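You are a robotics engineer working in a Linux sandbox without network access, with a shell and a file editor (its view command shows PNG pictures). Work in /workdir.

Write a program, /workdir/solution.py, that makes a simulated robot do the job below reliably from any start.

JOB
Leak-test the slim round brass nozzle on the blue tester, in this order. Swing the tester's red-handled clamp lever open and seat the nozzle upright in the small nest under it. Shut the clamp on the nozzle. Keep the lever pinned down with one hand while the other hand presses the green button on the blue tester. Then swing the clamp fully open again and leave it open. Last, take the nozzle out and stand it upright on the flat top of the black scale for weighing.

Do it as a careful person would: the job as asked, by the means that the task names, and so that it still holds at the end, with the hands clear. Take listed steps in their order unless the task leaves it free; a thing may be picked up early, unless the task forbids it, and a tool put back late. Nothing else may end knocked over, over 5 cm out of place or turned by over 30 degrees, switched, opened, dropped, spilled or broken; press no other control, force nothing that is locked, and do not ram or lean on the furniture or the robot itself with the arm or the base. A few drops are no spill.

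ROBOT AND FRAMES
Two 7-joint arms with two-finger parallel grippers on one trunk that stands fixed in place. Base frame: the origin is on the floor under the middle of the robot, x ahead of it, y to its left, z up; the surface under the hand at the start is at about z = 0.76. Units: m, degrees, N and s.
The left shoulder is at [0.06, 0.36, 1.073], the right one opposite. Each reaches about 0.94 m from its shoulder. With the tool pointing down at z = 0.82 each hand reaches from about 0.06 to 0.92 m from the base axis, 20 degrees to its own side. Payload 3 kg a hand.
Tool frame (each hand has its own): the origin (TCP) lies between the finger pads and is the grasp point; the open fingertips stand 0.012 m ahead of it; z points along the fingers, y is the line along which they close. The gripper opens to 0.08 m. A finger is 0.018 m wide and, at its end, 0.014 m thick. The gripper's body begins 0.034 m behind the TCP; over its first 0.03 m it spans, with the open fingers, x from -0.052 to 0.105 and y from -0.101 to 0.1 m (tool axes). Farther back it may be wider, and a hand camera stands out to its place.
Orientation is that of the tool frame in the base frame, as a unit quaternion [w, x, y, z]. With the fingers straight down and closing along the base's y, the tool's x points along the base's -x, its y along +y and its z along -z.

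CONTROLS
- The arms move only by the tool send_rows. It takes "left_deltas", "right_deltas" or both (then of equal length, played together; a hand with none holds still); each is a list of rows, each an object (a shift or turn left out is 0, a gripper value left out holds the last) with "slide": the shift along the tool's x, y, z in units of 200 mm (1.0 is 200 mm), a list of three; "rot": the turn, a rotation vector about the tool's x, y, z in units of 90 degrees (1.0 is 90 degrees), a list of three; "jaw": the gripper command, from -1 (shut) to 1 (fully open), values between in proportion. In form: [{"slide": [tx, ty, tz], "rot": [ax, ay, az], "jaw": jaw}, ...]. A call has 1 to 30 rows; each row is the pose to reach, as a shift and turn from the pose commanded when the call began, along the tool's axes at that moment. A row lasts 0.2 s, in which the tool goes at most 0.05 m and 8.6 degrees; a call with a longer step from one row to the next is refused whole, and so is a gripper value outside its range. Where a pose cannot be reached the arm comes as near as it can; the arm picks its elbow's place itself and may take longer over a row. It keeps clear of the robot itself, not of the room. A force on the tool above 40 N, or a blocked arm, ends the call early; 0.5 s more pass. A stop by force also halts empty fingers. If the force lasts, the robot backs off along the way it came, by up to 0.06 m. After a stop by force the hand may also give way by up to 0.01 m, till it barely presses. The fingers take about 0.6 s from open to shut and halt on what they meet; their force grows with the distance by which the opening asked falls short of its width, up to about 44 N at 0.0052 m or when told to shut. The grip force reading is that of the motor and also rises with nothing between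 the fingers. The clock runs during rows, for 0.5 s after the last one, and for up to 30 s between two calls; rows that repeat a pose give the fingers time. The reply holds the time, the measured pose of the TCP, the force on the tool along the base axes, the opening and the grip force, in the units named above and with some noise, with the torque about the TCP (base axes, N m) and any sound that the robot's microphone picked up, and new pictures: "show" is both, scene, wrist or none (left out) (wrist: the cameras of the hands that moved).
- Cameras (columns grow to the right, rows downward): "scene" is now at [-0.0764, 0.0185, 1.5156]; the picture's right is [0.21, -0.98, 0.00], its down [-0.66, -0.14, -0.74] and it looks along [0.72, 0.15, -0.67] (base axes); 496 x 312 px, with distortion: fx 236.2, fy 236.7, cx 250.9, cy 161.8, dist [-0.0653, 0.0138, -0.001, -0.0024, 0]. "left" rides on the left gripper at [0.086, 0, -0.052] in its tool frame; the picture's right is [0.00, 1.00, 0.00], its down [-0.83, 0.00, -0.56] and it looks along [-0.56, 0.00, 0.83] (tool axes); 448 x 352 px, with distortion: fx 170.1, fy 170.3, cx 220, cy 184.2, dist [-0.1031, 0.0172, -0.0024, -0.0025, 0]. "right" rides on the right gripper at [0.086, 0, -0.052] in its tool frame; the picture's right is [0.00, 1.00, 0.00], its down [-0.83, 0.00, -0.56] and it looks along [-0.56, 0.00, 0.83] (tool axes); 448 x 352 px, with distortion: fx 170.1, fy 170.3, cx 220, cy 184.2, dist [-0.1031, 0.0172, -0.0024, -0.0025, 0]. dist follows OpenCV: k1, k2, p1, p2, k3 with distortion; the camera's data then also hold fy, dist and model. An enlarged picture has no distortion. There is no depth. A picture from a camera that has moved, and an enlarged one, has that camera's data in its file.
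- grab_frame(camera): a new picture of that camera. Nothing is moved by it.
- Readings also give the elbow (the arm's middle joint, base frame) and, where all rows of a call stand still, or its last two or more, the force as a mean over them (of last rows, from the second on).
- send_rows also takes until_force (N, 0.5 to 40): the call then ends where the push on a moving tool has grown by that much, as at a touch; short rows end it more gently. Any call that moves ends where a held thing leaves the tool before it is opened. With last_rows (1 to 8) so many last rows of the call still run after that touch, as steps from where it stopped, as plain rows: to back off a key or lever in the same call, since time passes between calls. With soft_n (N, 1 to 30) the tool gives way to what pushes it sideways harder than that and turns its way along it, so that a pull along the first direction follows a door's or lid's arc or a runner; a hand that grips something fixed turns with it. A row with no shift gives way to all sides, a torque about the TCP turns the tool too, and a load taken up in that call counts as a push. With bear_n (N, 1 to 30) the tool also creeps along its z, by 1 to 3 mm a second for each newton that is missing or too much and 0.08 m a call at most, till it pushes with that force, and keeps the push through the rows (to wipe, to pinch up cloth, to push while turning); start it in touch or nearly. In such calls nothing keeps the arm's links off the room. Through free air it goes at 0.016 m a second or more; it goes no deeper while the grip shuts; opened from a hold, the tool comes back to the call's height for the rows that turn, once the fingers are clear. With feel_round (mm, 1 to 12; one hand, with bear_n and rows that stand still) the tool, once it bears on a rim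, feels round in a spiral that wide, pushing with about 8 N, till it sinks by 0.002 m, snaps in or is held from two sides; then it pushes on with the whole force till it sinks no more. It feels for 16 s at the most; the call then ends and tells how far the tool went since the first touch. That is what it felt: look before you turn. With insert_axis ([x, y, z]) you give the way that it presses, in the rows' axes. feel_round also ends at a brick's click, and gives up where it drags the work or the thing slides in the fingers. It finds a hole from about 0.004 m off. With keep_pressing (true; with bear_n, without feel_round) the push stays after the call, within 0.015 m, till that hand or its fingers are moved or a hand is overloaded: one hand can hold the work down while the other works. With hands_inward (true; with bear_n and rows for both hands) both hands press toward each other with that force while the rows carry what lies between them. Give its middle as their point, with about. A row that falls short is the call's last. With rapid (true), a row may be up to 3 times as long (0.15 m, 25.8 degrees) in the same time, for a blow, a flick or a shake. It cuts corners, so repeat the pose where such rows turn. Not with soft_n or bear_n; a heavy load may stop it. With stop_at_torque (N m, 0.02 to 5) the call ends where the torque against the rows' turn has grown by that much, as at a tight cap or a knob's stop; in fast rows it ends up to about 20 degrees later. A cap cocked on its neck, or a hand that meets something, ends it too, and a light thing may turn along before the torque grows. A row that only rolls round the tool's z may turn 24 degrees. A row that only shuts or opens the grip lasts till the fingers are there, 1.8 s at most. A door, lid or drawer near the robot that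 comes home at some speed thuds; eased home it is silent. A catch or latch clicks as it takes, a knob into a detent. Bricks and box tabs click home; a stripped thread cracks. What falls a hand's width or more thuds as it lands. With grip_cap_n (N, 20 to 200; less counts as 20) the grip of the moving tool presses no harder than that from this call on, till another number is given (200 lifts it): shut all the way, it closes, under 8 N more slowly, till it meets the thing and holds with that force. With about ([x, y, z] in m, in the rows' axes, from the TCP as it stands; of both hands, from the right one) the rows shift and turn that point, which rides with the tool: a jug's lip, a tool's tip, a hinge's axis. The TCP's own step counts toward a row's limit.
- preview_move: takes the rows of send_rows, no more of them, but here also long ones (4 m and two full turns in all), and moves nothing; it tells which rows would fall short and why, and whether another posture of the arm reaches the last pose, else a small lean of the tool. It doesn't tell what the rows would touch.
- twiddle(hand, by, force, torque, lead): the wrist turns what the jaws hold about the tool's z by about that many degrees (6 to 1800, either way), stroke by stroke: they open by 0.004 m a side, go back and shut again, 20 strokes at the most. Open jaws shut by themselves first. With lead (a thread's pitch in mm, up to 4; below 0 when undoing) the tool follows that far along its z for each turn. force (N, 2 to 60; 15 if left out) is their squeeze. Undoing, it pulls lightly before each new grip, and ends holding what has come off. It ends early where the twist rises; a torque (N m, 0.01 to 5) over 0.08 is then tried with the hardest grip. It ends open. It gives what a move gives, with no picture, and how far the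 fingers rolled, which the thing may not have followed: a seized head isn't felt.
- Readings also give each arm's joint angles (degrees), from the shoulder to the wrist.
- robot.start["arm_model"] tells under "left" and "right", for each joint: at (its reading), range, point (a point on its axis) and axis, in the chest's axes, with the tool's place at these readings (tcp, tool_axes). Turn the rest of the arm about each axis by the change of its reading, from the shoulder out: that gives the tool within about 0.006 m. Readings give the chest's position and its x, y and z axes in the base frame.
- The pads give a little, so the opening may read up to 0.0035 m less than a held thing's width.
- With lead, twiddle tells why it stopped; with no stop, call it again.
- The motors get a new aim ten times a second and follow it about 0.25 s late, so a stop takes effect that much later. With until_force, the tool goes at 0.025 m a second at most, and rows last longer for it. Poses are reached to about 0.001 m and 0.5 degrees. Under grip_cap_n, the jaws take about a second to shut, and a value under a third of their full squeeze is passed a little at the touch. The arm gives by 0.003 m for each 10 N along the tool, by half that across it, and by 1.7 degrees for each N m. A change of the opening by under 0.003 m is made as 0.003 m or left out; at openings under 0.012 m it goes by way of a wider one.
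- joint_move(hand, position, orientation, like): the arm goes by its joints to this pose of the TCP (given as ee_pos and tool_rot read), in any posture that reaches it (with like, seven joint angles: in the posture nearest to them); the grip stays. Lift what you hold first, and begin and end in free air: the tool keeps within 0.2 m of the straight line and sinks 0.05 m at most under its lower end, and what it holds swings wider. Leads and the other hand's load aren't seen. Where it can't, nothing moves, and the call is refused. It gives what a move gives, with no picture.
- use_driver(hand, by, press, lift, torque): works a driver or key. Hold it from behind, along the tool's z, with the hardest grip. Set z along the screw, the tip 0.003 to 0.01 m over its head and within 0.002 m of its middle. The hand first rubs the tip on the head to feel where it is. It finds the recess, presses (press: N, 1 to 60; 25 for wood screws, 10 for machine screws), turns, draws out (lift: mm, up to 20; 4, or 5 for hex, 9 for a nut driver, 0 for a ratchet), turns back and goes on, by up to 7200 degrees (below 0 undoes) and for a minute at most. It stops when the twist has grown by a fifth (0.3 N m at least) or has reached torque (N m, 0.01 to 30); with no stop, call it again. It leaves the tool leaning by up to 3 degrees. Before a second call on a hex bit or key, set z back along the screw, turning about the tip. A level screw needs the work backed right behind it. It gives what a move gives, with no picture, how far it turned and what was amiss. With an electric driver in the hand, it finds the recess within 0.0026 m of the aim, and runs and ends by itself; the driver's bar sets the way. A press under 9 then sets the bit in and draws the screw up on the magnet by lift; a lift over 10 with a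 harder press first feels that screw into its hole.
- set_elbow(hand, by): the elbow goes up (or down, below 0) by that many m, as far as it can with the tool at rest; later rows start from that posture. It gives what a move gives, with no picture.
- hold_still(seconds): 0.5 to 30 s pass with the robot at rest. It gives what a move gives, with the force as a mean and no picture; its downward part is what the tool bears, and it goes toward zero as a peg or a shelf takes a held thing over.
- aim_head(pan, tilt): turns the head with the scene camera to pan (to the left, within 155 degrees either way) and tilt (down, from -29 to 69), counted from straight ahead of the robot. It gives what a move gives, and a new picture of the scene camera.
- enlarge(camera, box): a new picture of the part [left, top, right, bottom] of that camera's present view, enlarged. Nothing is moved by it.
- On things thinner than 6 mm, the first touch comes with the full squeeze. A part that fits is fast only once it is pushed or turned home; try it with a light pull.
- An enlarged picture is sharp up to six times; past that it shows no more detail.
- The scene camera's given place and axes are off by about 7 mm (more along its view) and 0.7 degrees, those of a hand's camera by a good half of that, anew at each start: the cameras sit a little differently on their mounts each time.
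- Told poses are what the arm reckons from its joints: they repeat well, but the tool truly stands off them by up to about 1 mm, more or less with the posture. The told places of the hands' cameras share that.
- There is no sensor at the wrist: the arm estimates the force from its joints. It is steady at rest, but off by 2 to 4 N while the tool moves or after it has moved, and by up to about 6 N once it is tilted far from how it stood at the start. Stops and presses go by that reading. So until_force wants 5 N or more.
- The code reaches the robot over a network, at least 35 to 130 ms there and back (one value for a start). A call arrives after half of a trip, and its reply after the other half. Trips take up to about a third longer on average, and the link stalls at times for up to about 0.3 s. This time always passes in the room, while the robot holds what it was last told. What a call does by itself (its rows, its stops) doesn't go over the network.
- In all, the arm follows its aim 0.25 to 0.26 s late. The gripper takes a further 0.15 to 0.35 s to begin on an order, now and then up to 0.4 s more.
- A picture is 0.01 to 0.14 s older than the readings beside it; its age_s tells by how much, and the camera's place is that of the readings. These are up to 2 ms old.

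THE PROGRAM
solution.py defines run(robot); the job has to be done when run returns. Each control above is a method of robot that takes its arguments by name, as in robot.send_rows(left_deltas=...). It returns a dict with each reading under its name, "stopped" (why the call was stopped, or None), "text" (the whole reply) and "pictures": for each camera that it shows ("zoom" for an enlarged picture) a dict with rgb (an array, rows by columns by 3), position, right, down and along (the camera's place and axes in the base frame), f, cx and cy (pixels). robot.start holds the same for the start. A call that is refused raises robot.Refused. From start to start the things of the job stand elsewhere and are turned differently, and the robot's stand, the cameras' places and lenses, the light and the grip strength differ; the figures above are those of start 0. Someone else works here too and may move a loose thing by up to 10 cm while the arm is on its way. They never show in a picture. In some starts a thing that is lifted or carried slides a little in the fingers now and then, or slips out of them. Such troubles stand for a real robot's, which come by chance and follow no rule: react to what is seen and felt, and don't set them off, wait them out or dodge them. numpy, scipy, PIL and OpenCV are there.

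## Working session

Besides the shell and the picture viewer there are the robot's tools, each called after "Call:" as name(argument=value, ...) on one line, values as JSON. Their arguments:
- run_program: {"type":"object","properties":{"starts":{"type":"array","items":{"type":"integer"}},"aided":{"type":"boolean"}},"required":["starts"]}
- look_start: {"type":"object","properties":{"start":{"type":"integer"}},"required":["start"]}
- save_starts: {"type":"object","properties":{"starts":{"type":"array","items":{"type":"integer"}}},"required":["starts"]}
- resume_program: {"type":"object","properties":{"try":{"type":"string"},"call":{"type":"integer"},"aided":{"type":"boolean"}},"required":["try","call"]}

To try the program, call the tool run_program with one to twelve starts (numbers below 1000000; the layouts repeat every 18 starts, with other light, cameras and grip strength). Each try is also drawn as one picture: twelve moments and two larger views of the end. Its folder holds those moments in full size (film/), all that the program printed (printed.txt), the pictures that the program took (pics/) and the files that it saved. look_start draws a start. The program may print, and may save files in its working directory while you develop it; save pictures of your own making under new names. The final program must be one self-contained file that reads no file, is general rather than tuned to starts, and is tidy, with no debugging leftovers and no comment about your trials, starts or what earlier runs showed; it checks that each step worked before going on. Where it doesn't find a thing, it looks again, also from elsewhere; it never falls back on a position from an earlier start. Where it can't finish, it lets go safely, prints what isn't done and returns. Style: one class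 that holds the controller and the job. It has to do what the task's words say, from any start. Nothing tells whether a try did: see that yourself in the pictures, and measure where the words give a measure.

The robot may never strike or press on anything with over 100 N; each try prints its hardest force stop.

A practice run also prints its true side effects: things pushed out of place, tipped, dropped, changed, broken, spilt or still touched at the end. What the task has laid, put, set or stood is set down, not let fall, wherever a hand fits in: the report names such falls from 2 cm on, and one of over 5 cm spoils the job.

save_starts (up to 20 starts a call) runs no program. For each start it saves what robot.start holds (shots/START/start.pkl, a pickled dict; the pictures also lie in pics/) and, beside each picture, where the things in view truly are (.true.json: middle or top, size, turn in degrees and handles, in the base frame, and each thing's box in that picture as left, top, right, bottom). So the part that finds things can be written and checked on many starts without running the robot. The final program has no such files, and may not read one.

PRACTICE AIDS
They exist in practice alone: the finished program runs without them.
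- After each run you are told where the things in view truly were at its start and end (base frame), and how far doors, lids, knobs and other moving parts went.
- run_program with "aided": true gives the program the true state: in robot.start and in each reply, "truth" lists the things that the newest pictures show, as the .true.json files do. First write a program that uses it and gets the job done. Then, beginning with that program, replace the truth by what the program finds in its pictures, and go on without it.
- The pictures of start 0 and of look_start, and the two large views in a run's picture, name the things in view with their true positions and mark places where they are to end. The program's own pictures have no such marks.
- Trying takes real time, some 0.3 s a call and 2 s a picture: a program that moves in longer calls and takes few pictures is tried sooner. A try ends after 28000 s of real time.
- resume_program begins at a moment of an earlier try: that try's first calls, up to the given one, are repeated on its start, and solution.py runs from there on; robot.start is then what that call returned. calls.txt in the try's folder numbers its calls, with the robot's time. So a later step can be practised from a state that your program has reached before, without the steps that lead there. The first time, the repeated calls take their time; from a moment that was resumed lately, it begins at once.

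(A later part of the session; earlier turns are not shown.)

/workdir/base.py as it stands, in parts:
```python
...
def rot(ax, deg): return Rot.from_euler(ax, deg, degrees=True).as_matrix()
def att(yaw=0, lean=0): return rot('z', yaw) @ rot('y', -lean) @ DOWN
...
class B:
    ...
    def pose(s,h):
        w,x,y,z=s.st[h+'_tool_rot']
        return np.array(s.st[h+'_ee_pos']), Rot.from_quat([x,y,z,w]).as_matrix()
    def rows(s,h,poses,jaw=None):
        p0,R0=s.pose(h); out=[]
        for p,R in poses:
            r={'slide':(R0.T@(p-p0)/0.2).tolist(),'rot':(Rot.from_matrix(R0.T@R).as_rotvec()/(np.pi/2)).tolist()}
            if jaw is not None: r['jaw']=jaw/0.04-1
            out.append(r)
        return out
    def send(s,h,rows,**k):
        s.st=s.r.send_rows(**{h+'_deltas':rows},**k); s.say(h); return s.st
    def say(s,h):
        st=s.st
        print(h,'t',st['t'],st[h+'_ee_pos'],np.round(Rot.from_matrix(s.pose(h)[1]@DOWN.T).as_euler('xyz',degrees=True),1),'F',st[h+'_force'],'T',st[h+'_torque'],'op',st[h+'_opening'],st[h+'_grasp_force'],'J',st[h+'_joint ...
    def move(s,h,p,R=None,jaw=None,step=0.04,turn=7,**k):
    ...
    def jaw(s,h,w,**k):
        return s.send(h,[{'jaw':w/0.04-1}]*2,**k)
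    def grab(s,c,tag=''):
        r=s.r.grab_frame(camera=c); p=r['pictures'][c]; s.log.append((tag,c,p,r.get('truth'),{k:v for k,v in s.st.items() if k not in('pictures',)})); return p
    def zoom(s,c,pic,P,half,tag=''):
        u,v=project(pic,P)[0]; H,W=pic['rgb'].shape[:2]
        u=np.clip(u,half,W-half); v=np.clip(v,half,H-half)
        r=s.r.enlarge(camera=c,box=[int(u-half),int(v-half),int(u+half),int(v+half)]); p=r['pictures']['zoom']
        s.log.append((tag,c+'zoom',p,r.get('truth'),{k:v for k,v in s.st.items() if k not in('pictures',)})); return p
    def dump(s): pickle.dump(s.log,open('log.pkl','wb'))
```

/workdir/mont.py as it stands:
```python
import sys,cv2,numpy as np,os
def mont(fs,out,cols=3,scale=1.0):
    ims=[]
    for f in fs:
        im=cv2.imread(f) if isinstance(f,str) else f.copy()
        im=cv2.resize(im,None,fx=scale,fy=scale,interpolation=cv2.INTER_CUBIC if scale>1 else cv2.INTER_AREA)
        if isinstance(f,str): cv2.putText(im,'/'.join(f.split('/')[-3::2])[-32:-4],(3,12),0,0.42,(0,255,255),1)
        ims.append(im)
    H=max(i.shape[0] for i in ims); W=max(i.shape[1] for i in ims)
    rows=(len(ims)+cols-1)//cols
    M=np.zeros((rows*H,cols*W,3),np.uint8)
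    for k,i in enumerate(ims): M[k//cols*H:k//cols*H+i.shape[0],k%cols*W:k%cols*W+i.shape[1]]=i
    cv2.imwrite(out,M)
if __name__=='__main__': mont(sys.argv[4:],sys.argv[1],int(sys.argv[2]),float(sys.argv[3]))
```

View /workdir/pics/a.png

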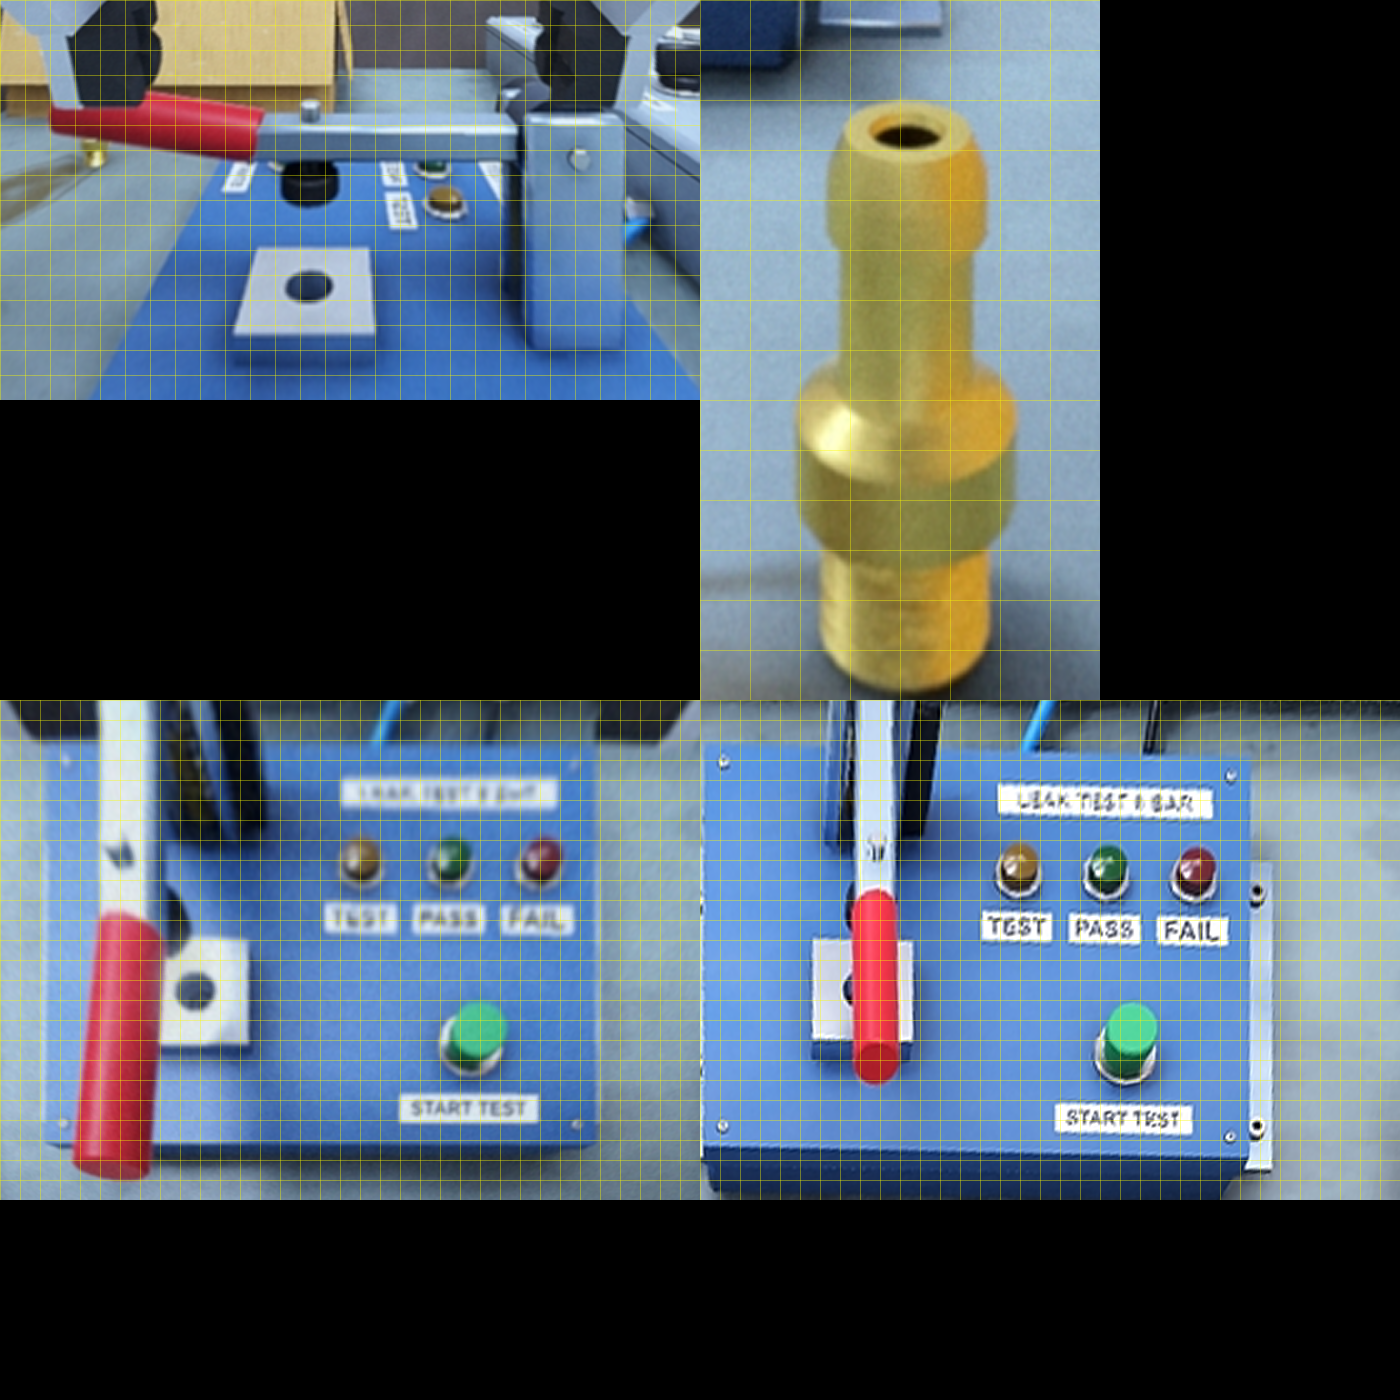

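```bash
cd /workdir; python3 - <<'E'
s=open('base.py').read()
s=s.replace("""{k:v for k,v in st.items() if not k.startswith(('left_','right_','chest','head')) and""","""{k:v for k,v in st.items() if not k.startswith(('left','right','chest','head','stop')) and""")
s+='''    def tr(s,*names,c='scene'):
        r=s.r.grab_frame(camera=c)
        T={t['name']:t for t in (r['truth']['things'] if isinstance(r['truth'],dict) else r['truth'])}
        for n in names:
            for k,t in T.items():
                if n in k: print('   TRUE',k,{a:b for a,b in t.items() if a in('centre','now','tilt','top')})
        return T
'''
open('base.py','w').write(s)
E
cat base.py > solution.py; cat >> solution.py <<'E'
def run(robot):
    b=B(robot)
    print(type(robot.start['truth']), str(robot.start['truth'])[:200])
    T=b.tr('nozzle')
    N=np.array(T['leak tester nest']['top']); P=N+[0.1,0,0.072]; BT=N+[-0.02,-0.135,0.017]; S=np.array(T['parts scale pan']['top'])
    sc=robot.start['pictures']['scene']
    arm=np.array([-0.188,0,0.0105])
    def lev(a): return P+rot('y',a)@arm, att(0,35+0.15*a)
    def swing(h,a0,a1):
        n=int(np.ceil(abs(a1-a0)/5))
        b.send(h,b.rows(h,[lev(a) for a in np.linspace(a0,a1,n+1)[1:]]),show='wrist')
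        b.tr('clamp',c=h)
    h='left'
    p,R=lev(0)
    b.move(h,p-0.08*R[:,2]+[0,0,0.02],R,jaw=0.05)
    b.move(h,p,R,step=0.02); b.move(h,p,R)
    b.jaw(h,0,grip_cap_n=20,show='wrist')
    swing(h,0,25);swing(h,25,50);swing(h,50,75);swing(h,75,98);swing(h,98,101)
    b.jaw(h,0.05); b.tr('clamp',c=h)
    p,R=lev(100); b.move(h,p-0.1*R[:,2],R); b.tr('clamp',c=h)
    T=b.tr('nozzle'); Z=np.array(T['brass nozzle']['centre'])
    R=att(-90 if Z[1]<N[1]-0.17 else -30)
    b.move(h,Z+[0,0,0.2],R,jaw=0.05)
    T=b.tr('nozzle',c=h); Z=np.array(T['brass nozzle']['centre'])
    b.move(h,Z+[0,0,0.06],R)
    T=b.tr('nozzle',c=h); Z=np.array(T['brass nozzle']['centre'])
    b.move(h,Z+[0,0,0.06],R)
    b.move(h,Z+[0,0,0.02],R,step=0.015)
    b.jaw(h,0,grip_cap_n=200,show='wrist')
    b.move(h,Z+[0,0,0.1],R); b.tr('nozzle',c=h)
    pc=b.grab(h); b.zoom(h,pc,b.pose(h)[0]-[0,0,0.015],55)
    b.move(h,N+[-0.15,0,0.09],R)
    R=att(0)
    b.move(h,N+[-0.15,0,0.09],R)
    b.move(h,N+[0,0,0.075],R,step=0.02); b.move(h,N+[0,0,0.062],R); b.tr('nozzle','clamp',c=h)
    pc=b.grab(h); b.zoom(h,pc,b.pose(h)[0]-[0,0,0.025],55)
    b.grab('right')
    b.move(h,N+[0,0,0.04],R,step=0.002,until_force=6); b.tr('nozzle',c=h)
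    b.jaw(h,0.04); b.tr('nozzle',c=h)
    b.move(h,N+[0,0,0.09],R,step=0.02)
    pc=b.grab(h); b.zoom(h,pc,N+[0,0,0.025],55)
    b.move(h,N+[-0.05,0,0.3],R)
    p,R=lev(100); b.move(h,p-0.1*R[:,2],R,jaw=0.05); b.move(h,p,R,step=0.02);b.move(h,p,R)
    b.jaw(h,0,grip_cap_n=20)
    swing(h,100,50);swing(h,50,5);swing(h,5,1);swing(h,1,0);swing(h,0,-1);swing(h,0,-1)
    b.zoom('scene',sc,N+[0,-0.05,0.03],45)
    R=att(90,20)
    print(robot.preview_move(right_deltas=b.rows('right',[(BT+[0,-0.07,0.2],R),(BT+[0,0,0.05],R),(BT+[0,0,0.01],R)]))['text'])
    b.move('right',BT+[0,-0.07,0.2],R,jaw=0); b.move('right',BT+[0,0,0.04],R,step=0.02,show='both')
    b.move('right',BT+[0,-0.004,0.0],R,step=0.002,until_force=10,show='both'); b.tr('button','clamp',c='right')
    for i in range(3):
        b.st=robot.hold_still(seconds=1.5); b.say('left'); b.tr('button','clamp',c='right')
    b.move('right',BT+[0,0,0.04],R,step=0.02,show='both')
    b.move('right',BT+[0,-0.07,0.2],R,show='both')
    swing(h,0,50);swing(h,50,101)
    b.jaw(h,0.05)
    p,R=lev(100); b.move(h,p-0.1*R[:,2],R); b.tr('clamp',c=h)
    R=att(0)
    b.move(h,N+[-0.05,0,0.3],R); b.move(h,N+[0,0,0.09],R); b.move(h,N+[0,0,0.045],R,step=0.015)
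    b.jaw(h,0,grip_cap_n=200); b.move(h,N+[0,0,0.08],R,step=0.01)
    b.move(h,N+[-0.02,0.2,0.08],R); b.move(h,S+[0,0,0.06],R); b.move(h,S+[0,0,0.04],R,step=0.002,until_force=6)
    b.jaw(h,0.04); b.move(h,S+[0,0,0.15],R,show='both')
    b.dump()
E
```

```text
(no output)
```

Call:
run_program(starts=[17], aided=true)

```text
start 17: the program ran to its end; ended at 98 s after 94 calls; force stops 12, the hardest at 44 N; side effects: sample nozzle was dropped, not set down; brass nozzle was let fall 9 cm into its place; picture: runs/004_start17/film.png
truly, at the start (base frame, m): leak tester clamp middle [0.632, -0.1, 0.868], turned to -0.0 degrees (shut 0.0, open 100.0); brass nozzle middle [0.412, -0.096, 0.785], turned -19.0 degrees; leak tester nest top [0.635, -0.1, 0.795], turned -90.0 degrees; leak test start button middle [0.615, -0.235, 0.808], slid to -0.0 (shut 0.0, open 0.005); parts scale pan top [0.625, 0.13, 0.778], turned -90.0 degrees; full carton left flap middle [0.472, -0.407, 0.844], turned to 258.0 degrees (shut 0.0, open 240.0)
truly, at the end (base frame, m): leak tester clamp middle [0.632, -0.1, 0.868], turned to -0.0 degrees (shut 0.0, open 100.0); brass nozzle middle [0.483, -0.086, 0.771], turned 81.0 degrees; leak tester nest top [0.635, -0.1, 0.795], turned -90.0 degrees; leak test start button middle [0.615, -0.235, 0.808], slid to -0.0 (shut 0.0, open 0.005); parts scale pan top [0.625, 0.13, 0.778], turned -90.0 degrees; parts scale tare button middle [0.521, 0.075, 0.779], slid to -0.0 (shut 0.0, open 0.002); parts scale middle [0.607, 0.13, 0.769], turned -90.0 degrees; full carton left flap middle [0.472, -0.407, 0.844], turned to 258.0 degrees (shut 0.0, open 240.0); left drawer selector middle [0.89, -0.14,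 0.853], turned to 0.0 degrees (shut -50.0, open 50.0); index table button middle [0.892, -0.04, 0.848], slid to -0.0 (shut 0.0, open 0.005); full carton back flap middle [0.646, -0.508, 0.84], turned to 260.0 degrees (shut 0.0, open 240.0); right drawer selector middle [0.89, -0.265, 0.853], turned to 0.0 degrees (shut -50.0, open 50.0); full carton middle [0.472, -0.508, 0.822], turned -90.0 degrees; left shuttle selector middle [0.89, -0.39, 0.853], turned to 50.0 degrees (shut -50.0, open 50.0); cardboard divider middle [0.472, -0.508, 0.792], turned -90.0 degrees; main switch middle [0.985, -0.05, 0.852], turned to -90.0 degrees (shut -90.0, open 0.0)
truly, parts that move: leak tester clamp turns from 0 (shut) to 100 (open) degrees: -0 at the start, -0 to -0 on the way, -0 at the end; leak test start button slides from 0 (shut) to 5 (open) mm: -0 at the start, -0 to 4.5 on the way, -0 at the end; full carton left flap turns from 0 (shut) to 240 (open) degrees: 258 at the start, 258 to 258 on the way, 258 at the end; parts scale tare button slides from 0 (shut) to 2 (open) mm: -0 at the start, -0 to -0 on the way, -0 at the end; left drawer selector turns from -50 (shut) to 50 (open) degrees: 0 at the start, 0 to 0 on the way, 0 at the end; index table button slides from 0 (shut) to 5 (open) mm: -0 at the start, -0 to -0 on the way, -0 at the end; upper bench drawer slides from 0 (shut) to 390 (open) mm: 0 at the start, 0 to 0 on the way, 0 at the end; right drawer selector turns from -50 (shut) to 50 (open) degrees: 0 at the start, 0 to 0 on the way, 0 at the end
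 [25.7, 28.5, 20.8, 76.9, -9.9, 76.4, 46.3] stop None {}
left t 88.8 [0.6352, -0.1001, 0.8844] [0.  0.3 0.3] F [-0.8, 1.5, 0.9] T [-0.12, -0.13, -0.06] op 0.05 0.1 J [25.5, 47.3, 18.0, 77.4, -15.4, 57.9, 46.6] stop None {}
left t 90.2 [0.6346, -0.0994, 0.8482] [-0.1 -0.3  0.3] F [-0.5, 2.4, 1.2] T [-0.32, -0.13, -0.1] op 0.05 0.1 J [26.0, 49.7, 17.0, 78.7, -16.3, 53.5, 47.3] stop stopped in row 3 (left hand): the force on the tool passed its limit at 40 N (the readings are from after the stop); the commanded pose is now the measured one {}
left t 91.6 [0.6353, -0.1004, 0.8463] [-0.2 -0.3  0.3] F [0.6, -0.7, -0.5] T [-0.39, -0.34, 0.04] op 0.0238 29.4 J [26.1, 50.2, 17.0, 78.2, -16.3, 53.6, 47.2] stop None {}
left t 92.9 [0.635, -0.1004, 0.8468] [0.5 0.3 0.3] F [3.9, -1.1, -1.2] T [-0.42, -0.29, 0.09] op 0.0238 29.0 J [26.4, 50.6, 16.8, 77.1, -16.0, 55.1, 47.2] stop stopped in row 3 (left hand): the force on the tool passed its limit at 44 N (the readings are from after the stop); the commanded pose is now the measured one {}
left t 93.7 [0.6351, -0.1001, 0.8472] [0.5 0.2 0.3] F [4.8, -2.4, -1.0] T [-0.16, 0.04, 0.0] op 0.0238 28.6 J [26.4, 50.5, 16.8, 77.2, -16.0, 55.0, 47.1] stop stopped in row 2 (left hand): the force on the tool passed its limit at 40 N (the readings are from after the stop); the commanded pose is now the measured one {}
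left t 94.7 [0.635, -0.1001, 0.8472] [0.1 0.1 0.5] F [2.8, -1.5, -0.3] T [-0.36, -0.12, 0.03] op 0.0238 29.2 J [26.3, 50.4, 16.8, 77.5, -15.8, 54.6, 47.0] stop stopped in row 2 (left hand): the force on the tool passed its limit at 40 N (the readings are from after the stop); the commanded pose is now the measured one {}
left t 95.8 [0.635, -0.1001, 0.8473] [0.2 0.1 0.5] F [-1.1, 1.4, 1.1] T [-0.31, -0.03, 0.05] op 0.0238 28.9 J [26.4, 50.4, 16.7, 77.4, -15.8, 54.7, 47.0] stop stopped in row 3 (left hand): the force on the tool changed by as much as was asked; the commanded pose now lies on the row's line, as far along as the tool got {}
left t 97.2 [0.635, -0.1002, 0.8482] [0.2 0.1 0.5] F [-0.5, 2.6, -1.4] T [-0.3, -0.12, 0.04] op 0.0398 0.1 J [26.4, 50.3, 16.7, 77.4, -15.8, 54.8, 47.0] stop None {}
left t 98.2 [0.6321, -0.0911, 0.8512] [-0.1  0.1  0.2] F [0.9, 0.7, 0.6] T [-0.03, -0.04, -0.13] op 0.0452 1.5 J [25.4, 48.3, 16.9, 80.7, -15.6, 53.3, 46.5] stop stopped in row 2 (left hand): the force on the tool passed its limit at 40 N (the readings are from after the stop); the commanded pose is now the measured one {}
```

```bash
cd /workdir; head -42 runs/004_start17/printed.txt | cut -c1-290; ls runs/004_start17/pics/*.png | head -12
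```

```text
<class 'list'> [{'name': 'leak tester clamp', 'centre': [0.632, -0.1, 0.868], 'handles': [[0.57, -0.1, 0.874]], 'moves': 'turns', 'axis': [0.0, 1.0, 0.0], 'pivot': [0.735, -0.1, 0.867], 'now': -0.0, 'shut_open': [0.
   TRUE brass nozzle {'centre': [0.412, -0.096, 0.785], 'tilt': 0}
left t 2.7 [0.5002, -0.0998, 0.9635] [  0.1 -35.   -0. ] F [0.4, 4.4, -0.3] T [-0.53, 0.03, -0.35] op 0.05 0.1 J [33.1, 17.1, 16.7, 118.7, -60.4, 35.2, 96.3] stop None {}
left t 4.2 [0.5478, -0.1013, 0.8769] [  0.  -34.9  -0.1] F [0.1, 3.7, 0.4] T [-0.53, -0.05, -0.32] op 0.05 0.1 J [34.2, 31.0, 11.5, 110.3, -70.4, 30.5, 102.9] stop None {}
left t 5.0 [0.547, -0.0989, 0.8779] [  0.  -34.9  -0.1] F [1.1, 3.5, -1.4] T [-0.48, -0.03, -0.35] op 0.05 0.1 J [34.1, 30.6, 11.4, 110.8, -70.6, 30.4, 103.1] stop None {}
left t 7.7 [0.5467, -0.1003, 0.878] [  0.  -34.9  -0.1] F [1.1, 1.0, 0.0] T [-0.5, 0.05, -0.27] op 0.0207 17.5 J [34.2, 30.7, 11.5, 110.7, -70.4, 30.5, 103.0] stop None {}
left t 8.9 [0.559, -0.0983, 0.9329] [ -0.5 -37.8   0.6] F [1.5, 3.9, -1.7] T [-0.42, -0.04, -0.34] op 0.0078 0.0 J [33.5, 25.4, 12.1, 111.2, -67.9, 32.4, 99.6] stop stopped in row 4 (left hand): the held thing left the tool; the commanded pose is now the measured one {}
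   TRUE leak tester clamp {'centre': [0.632, -0.1, 0.868], 'now': -0.0}
left t 10.6 [0.6216, -0.1004, 1.0176] [ -0.1 -42.2  -0.1] F [0.2, 3.5, -2.3] T [-0.6, -0.29, -0.48] op 0.0 0.1 J [31.0, 24.2, 12.5, 102.5, -62.4, 35.4, 87.9] stop None {}
   TRUE leak tester clamp {'centre': [0.632, -0.1, 0.868], 'now': -0.0}
left t 12.3 [0.6965, -0.0995, 1.0515] [ -0.2 -46.3   0.1] F [-0.4, 3.1, -2.6] T [-0.47, -0.29, -0.37] op 0.0 0.1 J [29.6, 30.9, 10.9, 89.3, -61.6, 36.1, 81.4] stop None {}
   TRUE leak tester clamp {'centre': [0.632, -0.1, 0.868], 'now': -0.0}
left t 14.1 [0.772, -0.0998, 1.0523] [  0.6 -49.8  -0.3] F [-0.8, 3.2, -1.8] T [-0.43, -0.25, -0.3] op 0.0 0.1 J [29.0, 42.5, 9.2, 72.1, -60.9, 36.4, 75.1] stop None {}
   TRUE leak tester clamp {'centre': [0.632, -0.1, 0.868], 'now': -0.0}
left t 15.0 [0.7806, -0.0998, 1.0499] [ -0.2 -50.2   0.2] F [-0.4, 3.9, -1.5] T [-0.42, -0.27, -0.37] op 0.0 0.1 J [28.9, 44.1, 8.9, 70.0, -60.8, 35.8, 75.0] stop None {}
   TRUE leak tester clamp {'centre': [0.632, -0.1, 0.868], 'now': -0.0}
left t 16.5 [0.7806, -0.0999, 1.0495] [ -0.2 -50.3   0.2] F [0.4, 3.5, -1.5] T [-0.39, -0.19, -0.34] op 0.0496 0.0 J [28.9, 44.1, 8.9, 70.1, -60.9, 35.8, 75.1] stop None {}
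   TRUE leak tester clamp {'centre': [0.632, -0.1, 0.868], 'now': -0.0}
left t 17.9 [0.7015, -0.1007, 1.1149] [ -0.2 -49.9   0.2] F [1.4, 3.7, -2.1] T [-0.44, -0.09, -0.22] op 0.0496 0.1 J [30.7, 27.6, 10.2, 86.9, -60.2, 38.4, 78.4] stop None {}
   TRUE leak tester clamp {'centre': [0.632, -0.1, 0.868], 'now': -0.0}
   TRUE brass nozzle {'centre': [0.412, -0.096, 0.785], 'tilt': 0}
left t 20.5 [0.4116, -0.0944, 0.9843] [  0.1  -0.3 -30. ] F [1.0, 1.9, 0.6] T [-0.25, -0.02, -0.04] op 0.0496 0.1 J [17.7, 12.3, 35.8, 119.0, -9.5, 51.1, 28.9] stop None {}
   TRUE brass nozzle {'centre': [0.412, -0.096, 0.785], 'tilt': 0}
left t 22.1 [0.4118, -0.0956, 0.8447] [  0.2   0.1 -30.3] F [0.5, 2.5, -0.4] T [-0.31, -0.02, -0.07] op 0.0496 0.0 J [23.8, 28.0, 28.2, 120.9, -22.3, 36.2, 37.1] stop None {}
   TRUE brass nozzle {'centre': [0.412, -0.096, 0.785], 'tilt': 0}
left t 23.2 [0.4126, -0.0957, 0.8456] [ -0.1   0.6 -29.8] F [-0.4, 2.2, 0.4] T [-0.28, -0.13, -0.07] op 0.0496 0.0 J [23.5, 28.1, 28.5, 120.6, -21.6, 36.8, 36.9] stop None {}
left t 24.4 [0.412, -0.0967, 0.8047] [ -0.   -0.4 -30.3] F [0.9, 1.5, 0.2] T [-0.33, -0.02, 0.05] op 0.0496 0.1 J [26.4, 33.0, 24.8, 120.1, -25.9, 31.7, 39.7] stop None {}
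left t 25.9 [0.4118, -0.0969, 0.8046] [ -0.1  -0.4 -30.3] F [0.9, 1.5, -0.2] T [-0.36, -0.01, 0.04] op 0.0146 28.9 J [26.4, 33.0, 24.8, 120.1, -25.9, 31.7, 39.7] stop None {}
left t 27.1 [0.4121, -0.0957, 0.8847] [  0.1   0.1 -29.9] F [-0.5, 1.4, -1.6] T [-0.23, -0.19, -0.02] op 0.0146 29.1 J [22.2, 23.1, 30.4, 121.3, -18.1, 40.1, 34.8] stop None {}
   TRUE brass nozzle {'centre': [0.412, -0.095, 0.865], 'tilt': 1}
left t 28.4 [0.4851, -0.0994, 0.8858] [  0.1   0.1 -29.9] F [-0.2, 1.6, -0.5] T [-0.26, -0.07, -0.07] op 0.0146 29.2 J [21.4, 30.1, 27.6, 109.6, -19.2, 45.0, 29.7] stop None {}
left t 29.9 [0.4847, -0.1005, 0.8849] [-0.2 -0.  -0.3] F [0.8, 3.5, -2.4] T [-0.41, 0.03, -0.02] op 0.0146 28.9 J [24.8, 29.2, 23.8, 109.9, -16.3, 44.0, 57.5] stop None {}
left t 31.2 [0.5248, -0.1003, 0.8801] [-0.2  0.6  0.2] F [0.3, 1.7, -1.1] T [-0.36, 0.05, -0.08] op 0.0146 28.8 J [24.3, 33.9, 22.5, 102.6, -16.2, 47.0, 54.8] stop stopped in row 4 (left hand): the force on the tool passed its limit at 40 N (the readings are from after the stop); the comma
left t 32.1 [0.5249, -0.1007, 0.8797] [0.3 1.1 0.1] F [-3.4, 3.6, 2.4] T [-0.48, 0.08, 0.02] op 0.0146 29.3 J [24.5, 34.3, 22.5, 101.8, -16.1, 48.0, 54.6] stop stopped in row 2 (left hand): the force on the tool passed its limit at 40 N (the readings are from after the stop); the commanded
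   TRUE brass nozzle {'centre': [0.524, -0.1, 0.86], 'tilt': 2}
   TRUE leak tester clamp {'centre': [0.632, -0.1, 0.868], 'now': -0.0}
left t 33.5 [0.5246, -0.1006, 0.8782] [0.2 1.  0.1] F [-0.8, 3.6, -1.0] T [-0.58, -0.17, -0.02] op 0.0146 29.1 J [24.5, 34.4, 22.4, 102.0, -16.1, 47.7, 54.6] stop stopped in row 2 (left hand): the force on the tool changed by as much as was asked; the commanded pose now lies on the row's l
   TRUE brass nozzle {'centre': [0.524, -0.1, 0.859], 'tilt': 1}
left t 35.0 [0.5248, -0.1013, 0.8795] [0.2 1.  0.1] F [-0.7, 2.8, -0.6] T [-0.6, -0.22, -0.05] op 0.0398 0.1 J [24.6, 34.4, 22.4, 101.8, -16.1, 47.9, 54.6] stop None {}
   TRUE brass nozzle {'centre': [0.483, -0.086, 0.771], 'tilt': 97}
left t 36.9 [0.6351, -0.0993, 0.8846] [ 0.2  0.3 -0.1] F [-0.4, 1.7, -0.9] T [-0.27, -0.11, -0.23] op 0.0398 0.0 J [24.7, 47.4, 19.1, 77.4, -16.5, 58.2, 46.8] stop None {}
left t 38.8 [0.5838, -0.0995, 1.0957] [-0.1 -0.5 -0.1] F [0.6, 2.8, -0.4] T [-0.38, -0.12, 0.07] op 0.0398 0.0 J [24.4, 28.1, 22.4, 77.9, -10.9, 75.7, 47.0] stop None {}
runs/004_start17/pics/000_left.png
runs/004_start17/pics/000_right.png
runs/004_start17/pics/000_scene.png
runs/004_start17/pics/001_scene.png
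runs/004_start17/pics/005_left.png
runs/004_start17/pics/007_left.png
runs/004_start17/pics/008_left.png
runs/004_start17/pics/009_left.png
runs/004_start17/pics/010_left.png
runs/004_start17/pics/011_left.png
runs/004_start17/pics/012_left.png
runs/004_start17/pics/013_left.png
```

```bash
cd /workdir; cat base.py > solution.py; cat >> solution.py <<'E'
def run(robot):
    b=B(robot)
    T=b.tr('nozzle')
    N=np.array(T['leak tester nest']['top']); P=N+[0.1,0,0.072]; BT=N+[-0.02,-0.135,0.017]; S=np.array(T['parts scale pan']['top'])
    sc=robot.start['pictures']['scene']
    arm=np.array([-0.186,0,0.0105])
    def lev(a):
        R=att(0,35+0.15*a)
        return P+rot('y',a)@arm, R
    def swing(h,a0,a1):
        n=int(np.ceil(abs(a1-a0)/2))
        b.send(h,b.rows(h,[lev(a) for a in np.linspace(a0,a1,n+1)[1:]]))
        b.tr('clamp',c=h)
        if b.st['stopped']: raise SystemExit
    h='left'
    b.move('right',N+[-0.03,-0.17,0.16],att(90,40))
    p,R=lev(0)
    b.move(h,p-0.08*R[:,2]+[0,0,0.02],R,jaw=0.05)
    pc=b.grab('right'); b.zoom('right',pc,N+[0,0,0.07],100)
    b.move(h,p,R,step=0.02); b.move(h,p,R)
    b.jaw(h,0,show='wrist')
    pc=b.grab('right'); b.zoom('right',pc,p,50)
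    pc=b.grab('left'); b.zoom('left',pc,p,60)
    try:
        for i in range(8):
            b.send(h,[{'slide':(R.T@np.array([0,0,0.001])/0.2).tolist()}]*2); b.tr('clamp',c=h)
            if b.st['stopped']: raise SystemExit
        A=[2,3,4,6,8,10,15,20,30,40,50,60,70,80,90,95,98,100,101]
        for a0,a1 in zip(A,A[1:]): swing(h,a0,a1)
    except SystemExit: pass
    b.dump()
E
```

```text
(no output)
```

Call:
run_program(starts=[17], aided=true)

```text
start 17: the program ran to its end; ended at 21 s after 32 calls; force stops 1, the hardest at 40 N; side effects: test clamp is still touched; picture: runs/005_start17/film.png
truly, at the start (base frame, m): leak tester clamp middle [0.632, -0.1, 0.868], turned to -0.0 degrees (shut 0.0, open 100.0); brass nozzle middle [0.412, -0.096, 0.785], turned -19.0 degrees; leak tester nest top [0.635, -0.1, 0.795], turned -90.0 degrees; leak test start button middle [0.615, -0.235, 0.808], slid to -0.0 (shut 0.0, open 0.005); parts scale pan top [0.625, 0.13, 0.778], turned -90.0 degrees; full carton left flap middle [0.472, -0.407, 0.844], turned to 258.0 degrees (shut 0.0, open 240.0)
truly, at the end (base frame, m): leak tester clamp middle [0.632, -0.1, 0.868], turned to -0.0 degrees (shut 0.0, open 100.0); brass nozzle middle [0.412, -0.096, 0.785], turned -19.0 degrees; leak tester nest top [0.635, -0.1, 0.795], turned -90.0 degrees; leak test start button middle [0.615, -0.235, 0.808], slid to -0.0 (shut 0.0, open 0.005); parts scale pan top [0.625, 0.13, 0.778], turned -90.0 degrees; parts scale tare button middle [0.521, 0.075, 0.779], slid to -0.0 (shut 0.0, open 0.002); full carton left flap middle [0.472, -0.407, 0.844], turned to 258.0 degrees (shut 0.0, open 240.0); parts scale middle [0.607,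 0.13, 0.769], turned -90.0 degrees; full carton back flap middle [0.646, -0.508, 0.84], turned to 260.0 degrees (shut 0.0, open 240.0); right drawer selector middle [0.89, -0.265, 0.853], turned to 0.0 degrees (shut -50.0, open 50.0); full carton middle [0.472, -0.508, 0.822], turned -90.0 degrees; cardboard divider middle [0.472, -0.508, 0.792], turned -90.0 degrees; left shuttle selector middle [0.89, -0.39, 0.853], turned to 50.0 degrees (shut -50.0, open 50.0); left drawer selector middle [0.89, -0.14, 0.853], turned to 0.0 degrees (shut -50.0, open 50.0); index table button middle [0.892, -0.04, 0.848], slid to -0.0 (shut 0.0, open 0.005); upper bench drawer middle [0.477, -0.295, 0.594], slid to 0.0 (shut 0.0, open 0.39)
truly, parts that move: leak tester clamp turns from 0 (shut) to 100 (open) degrees: -0 at the start, -0 to -0 on the way, -0 at the end; leak test start button slides from 0 (shut) to 5 (open) mm: -0 at the start, -0 to -0 on the way, -0 at the end; full carton left flap turns from 0 (shut) to 240 (open) degrees: 258 at the start, 258 to 258 on the way, 258 at the end; full carton back flap turns from 0 (shut) to 240 (open) degrees: 260 at the start, 260 to 260 on the way, 260 at the end; right drawer selector turns from -50 (shut) to 50 (open) degrees: 0 at the start, 0 to 0 on the way, 0 at the end; parts scale tare button slides from 0 (shut) to 2 (open) mm: -0 at the start, -0 to -0 on the way, -0 at the end; left shuttle selector turns from -50 (shut) to 50 (open) degrees: 50 at the start, 50 to 50 on the way, 50 at the end; left drawer selector turns from -50 (shut) to 50 (open) degrees: 0 at the start, 0 to 0 on the way, 0 at the end
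0.1, 30.3, 102.4] stop None {}
   TRUE leak tester clamp {'centre': [0.632, -0.1, 0.868], 'now': -0.0}
left t 12.6 [0.5491, -0.1003, 0.8778] [  0.  -34.7  -0.1] F [1.8, -2.1, -2.1] T [-0.38, -0.2, -0.15] op 0.0207 28.7 J [34.2, 30.9, 11.3, 110.3, -70.0, 30.4, 102.3] stop None {}
   TRUE leak tester clamp {'centre': [0.632, -0.1, 0.868], 'now': -0.0}
left t 13.7 [0.5491, -0.1003, 0.8779] [  0.1 -34.7  -0.3] F [1.7, -1.8, -2.0] T [-0.42, -0.19, -0.16] op 0.0207 29.2 J [34.1, 30.9, 11.3, 110.3, -69.9, 30.4, 102.3] stop None {}
   TRUE leak tester clamp {'centre': [0.632, -0.1, 0.868], 'now': -0.0}
left t 14.7 [0.5491, -0.1003, 0.8781] [  0.  -34.7  -0.1] F [0.9, -1.3, -1.0] T [-0.34, 0.09, -0.17] op 0.0207 29.1 J [34.1, 30.9, 11.3, 110.3, -69.8, 30.4, 102.1] stop None {}
   TRUE leak tester clamp {'centre': [0.632, -0.1, 0.868], 'now': -0.0}
left t 15.8 [0.5491, -0.1003, 0.8782] [  0.  -34.6  -0.1] F [2.4, -2.8, -5.2] T [-0.35, 0.08, -0.27] op 0.0207 29.1 J [34.1, 30.9, 11.4, 110.3, -69.7, 30.4, 102.0] stop None {}
   TRUE leak tester clamp {'centre': [0.632, -0.1, 0.868], 'now': -0.0}
left t 16.9 [0.5491, -0.1003, 0.8783] [  0.  -34.6  -0.1] F [2.4, -3.3, -7.3] T [-0.36, 0.05, -0.29] op 0.0207 29.0 J [34.1, 30.9, 11.4, 110.3, -69.6, 30.4, 101.9] stop None {}
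   TRUE leak tester clamp {'centre': [0.632, -0.1, 0.868], 'now': -0.0}
left t 18.0 [0.5491, -0.1001, 0.8783] [  0.  -34.6  -0.1] F [2.8, -4.3, -9.3] T [-0.41, -0.16, -0.14] op 0.0207 29.2 J [34.0, 30.8, 11.4, 110.3, -69.5, 30.5, 101.8] stop None {}
   TRUE leak tester clamp {'centre': [0.632, -0.1, 0.868], 'now': -0.0}
left t 19.0 [0.5491, -0.1001, 0.8784] [  0.2 -34.6  -0.2] F [2.2, -4.1, -8.8] T [-0.35, 0.08, -0.21] op 0.0207 29.1 J [34.0, 30.8, 11.5, 110.3, -69.4, 30.5, 101.7] stop None {}
   TRUE leak tester clamp {'centre': [0.632, -0.1, 0.868], 'now': -0.0}
left t 20.0 [0.5491, -0.1004, 0.8794] [  0.5 -34.9  -0.4] F [3.5, -7.8, -29.9] T [-0.43, -0.07, -0.2] op 0.0207 29.0 J [34.3, 30.6, 11.3, 110.4, -69.7, 30.9, 102.0] stop None {}
   TRUE leak tester clamp {'centre': [0.632, -0.1, 0.868], 'now': -0.0}
left t 21.1 [0.549, -0.1002, 0.8845] [  0.4 -35.4  -0.4] F [1.8, 0.8, -4.4] T [-0.36, 0.04, -0.15] op 0.0207 29.1 J [34.5, 30.1, 11.2, 110.6, -70.1, 30.9, 102.4] stop stopped in row 1 (left hand): the force on the tool passed its limit at 40 N (the readings are from after the stop); the commanded pose is now the measured one {}
   TRUE leak tester clamp {'centre': [0.632, -0.1, 0.868], 'now': -0.0}
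```

```bash
cd /workdir/runs/005_start17/pics; ls *.png | head -12; python3 /workdir/mont.py /workdir/pics/a.png 2 1.6 $(ls *zoom.png) ../../003_start0/pics/001_zoom.png
```

```text
000_left.png
000_right.png
000_scene.png
001_scene.png
005_right.png
006_zoom.png
009_left.png
010_right.png
011_zoom.png
012_left.png
013_zoom.png
016_left.png
```

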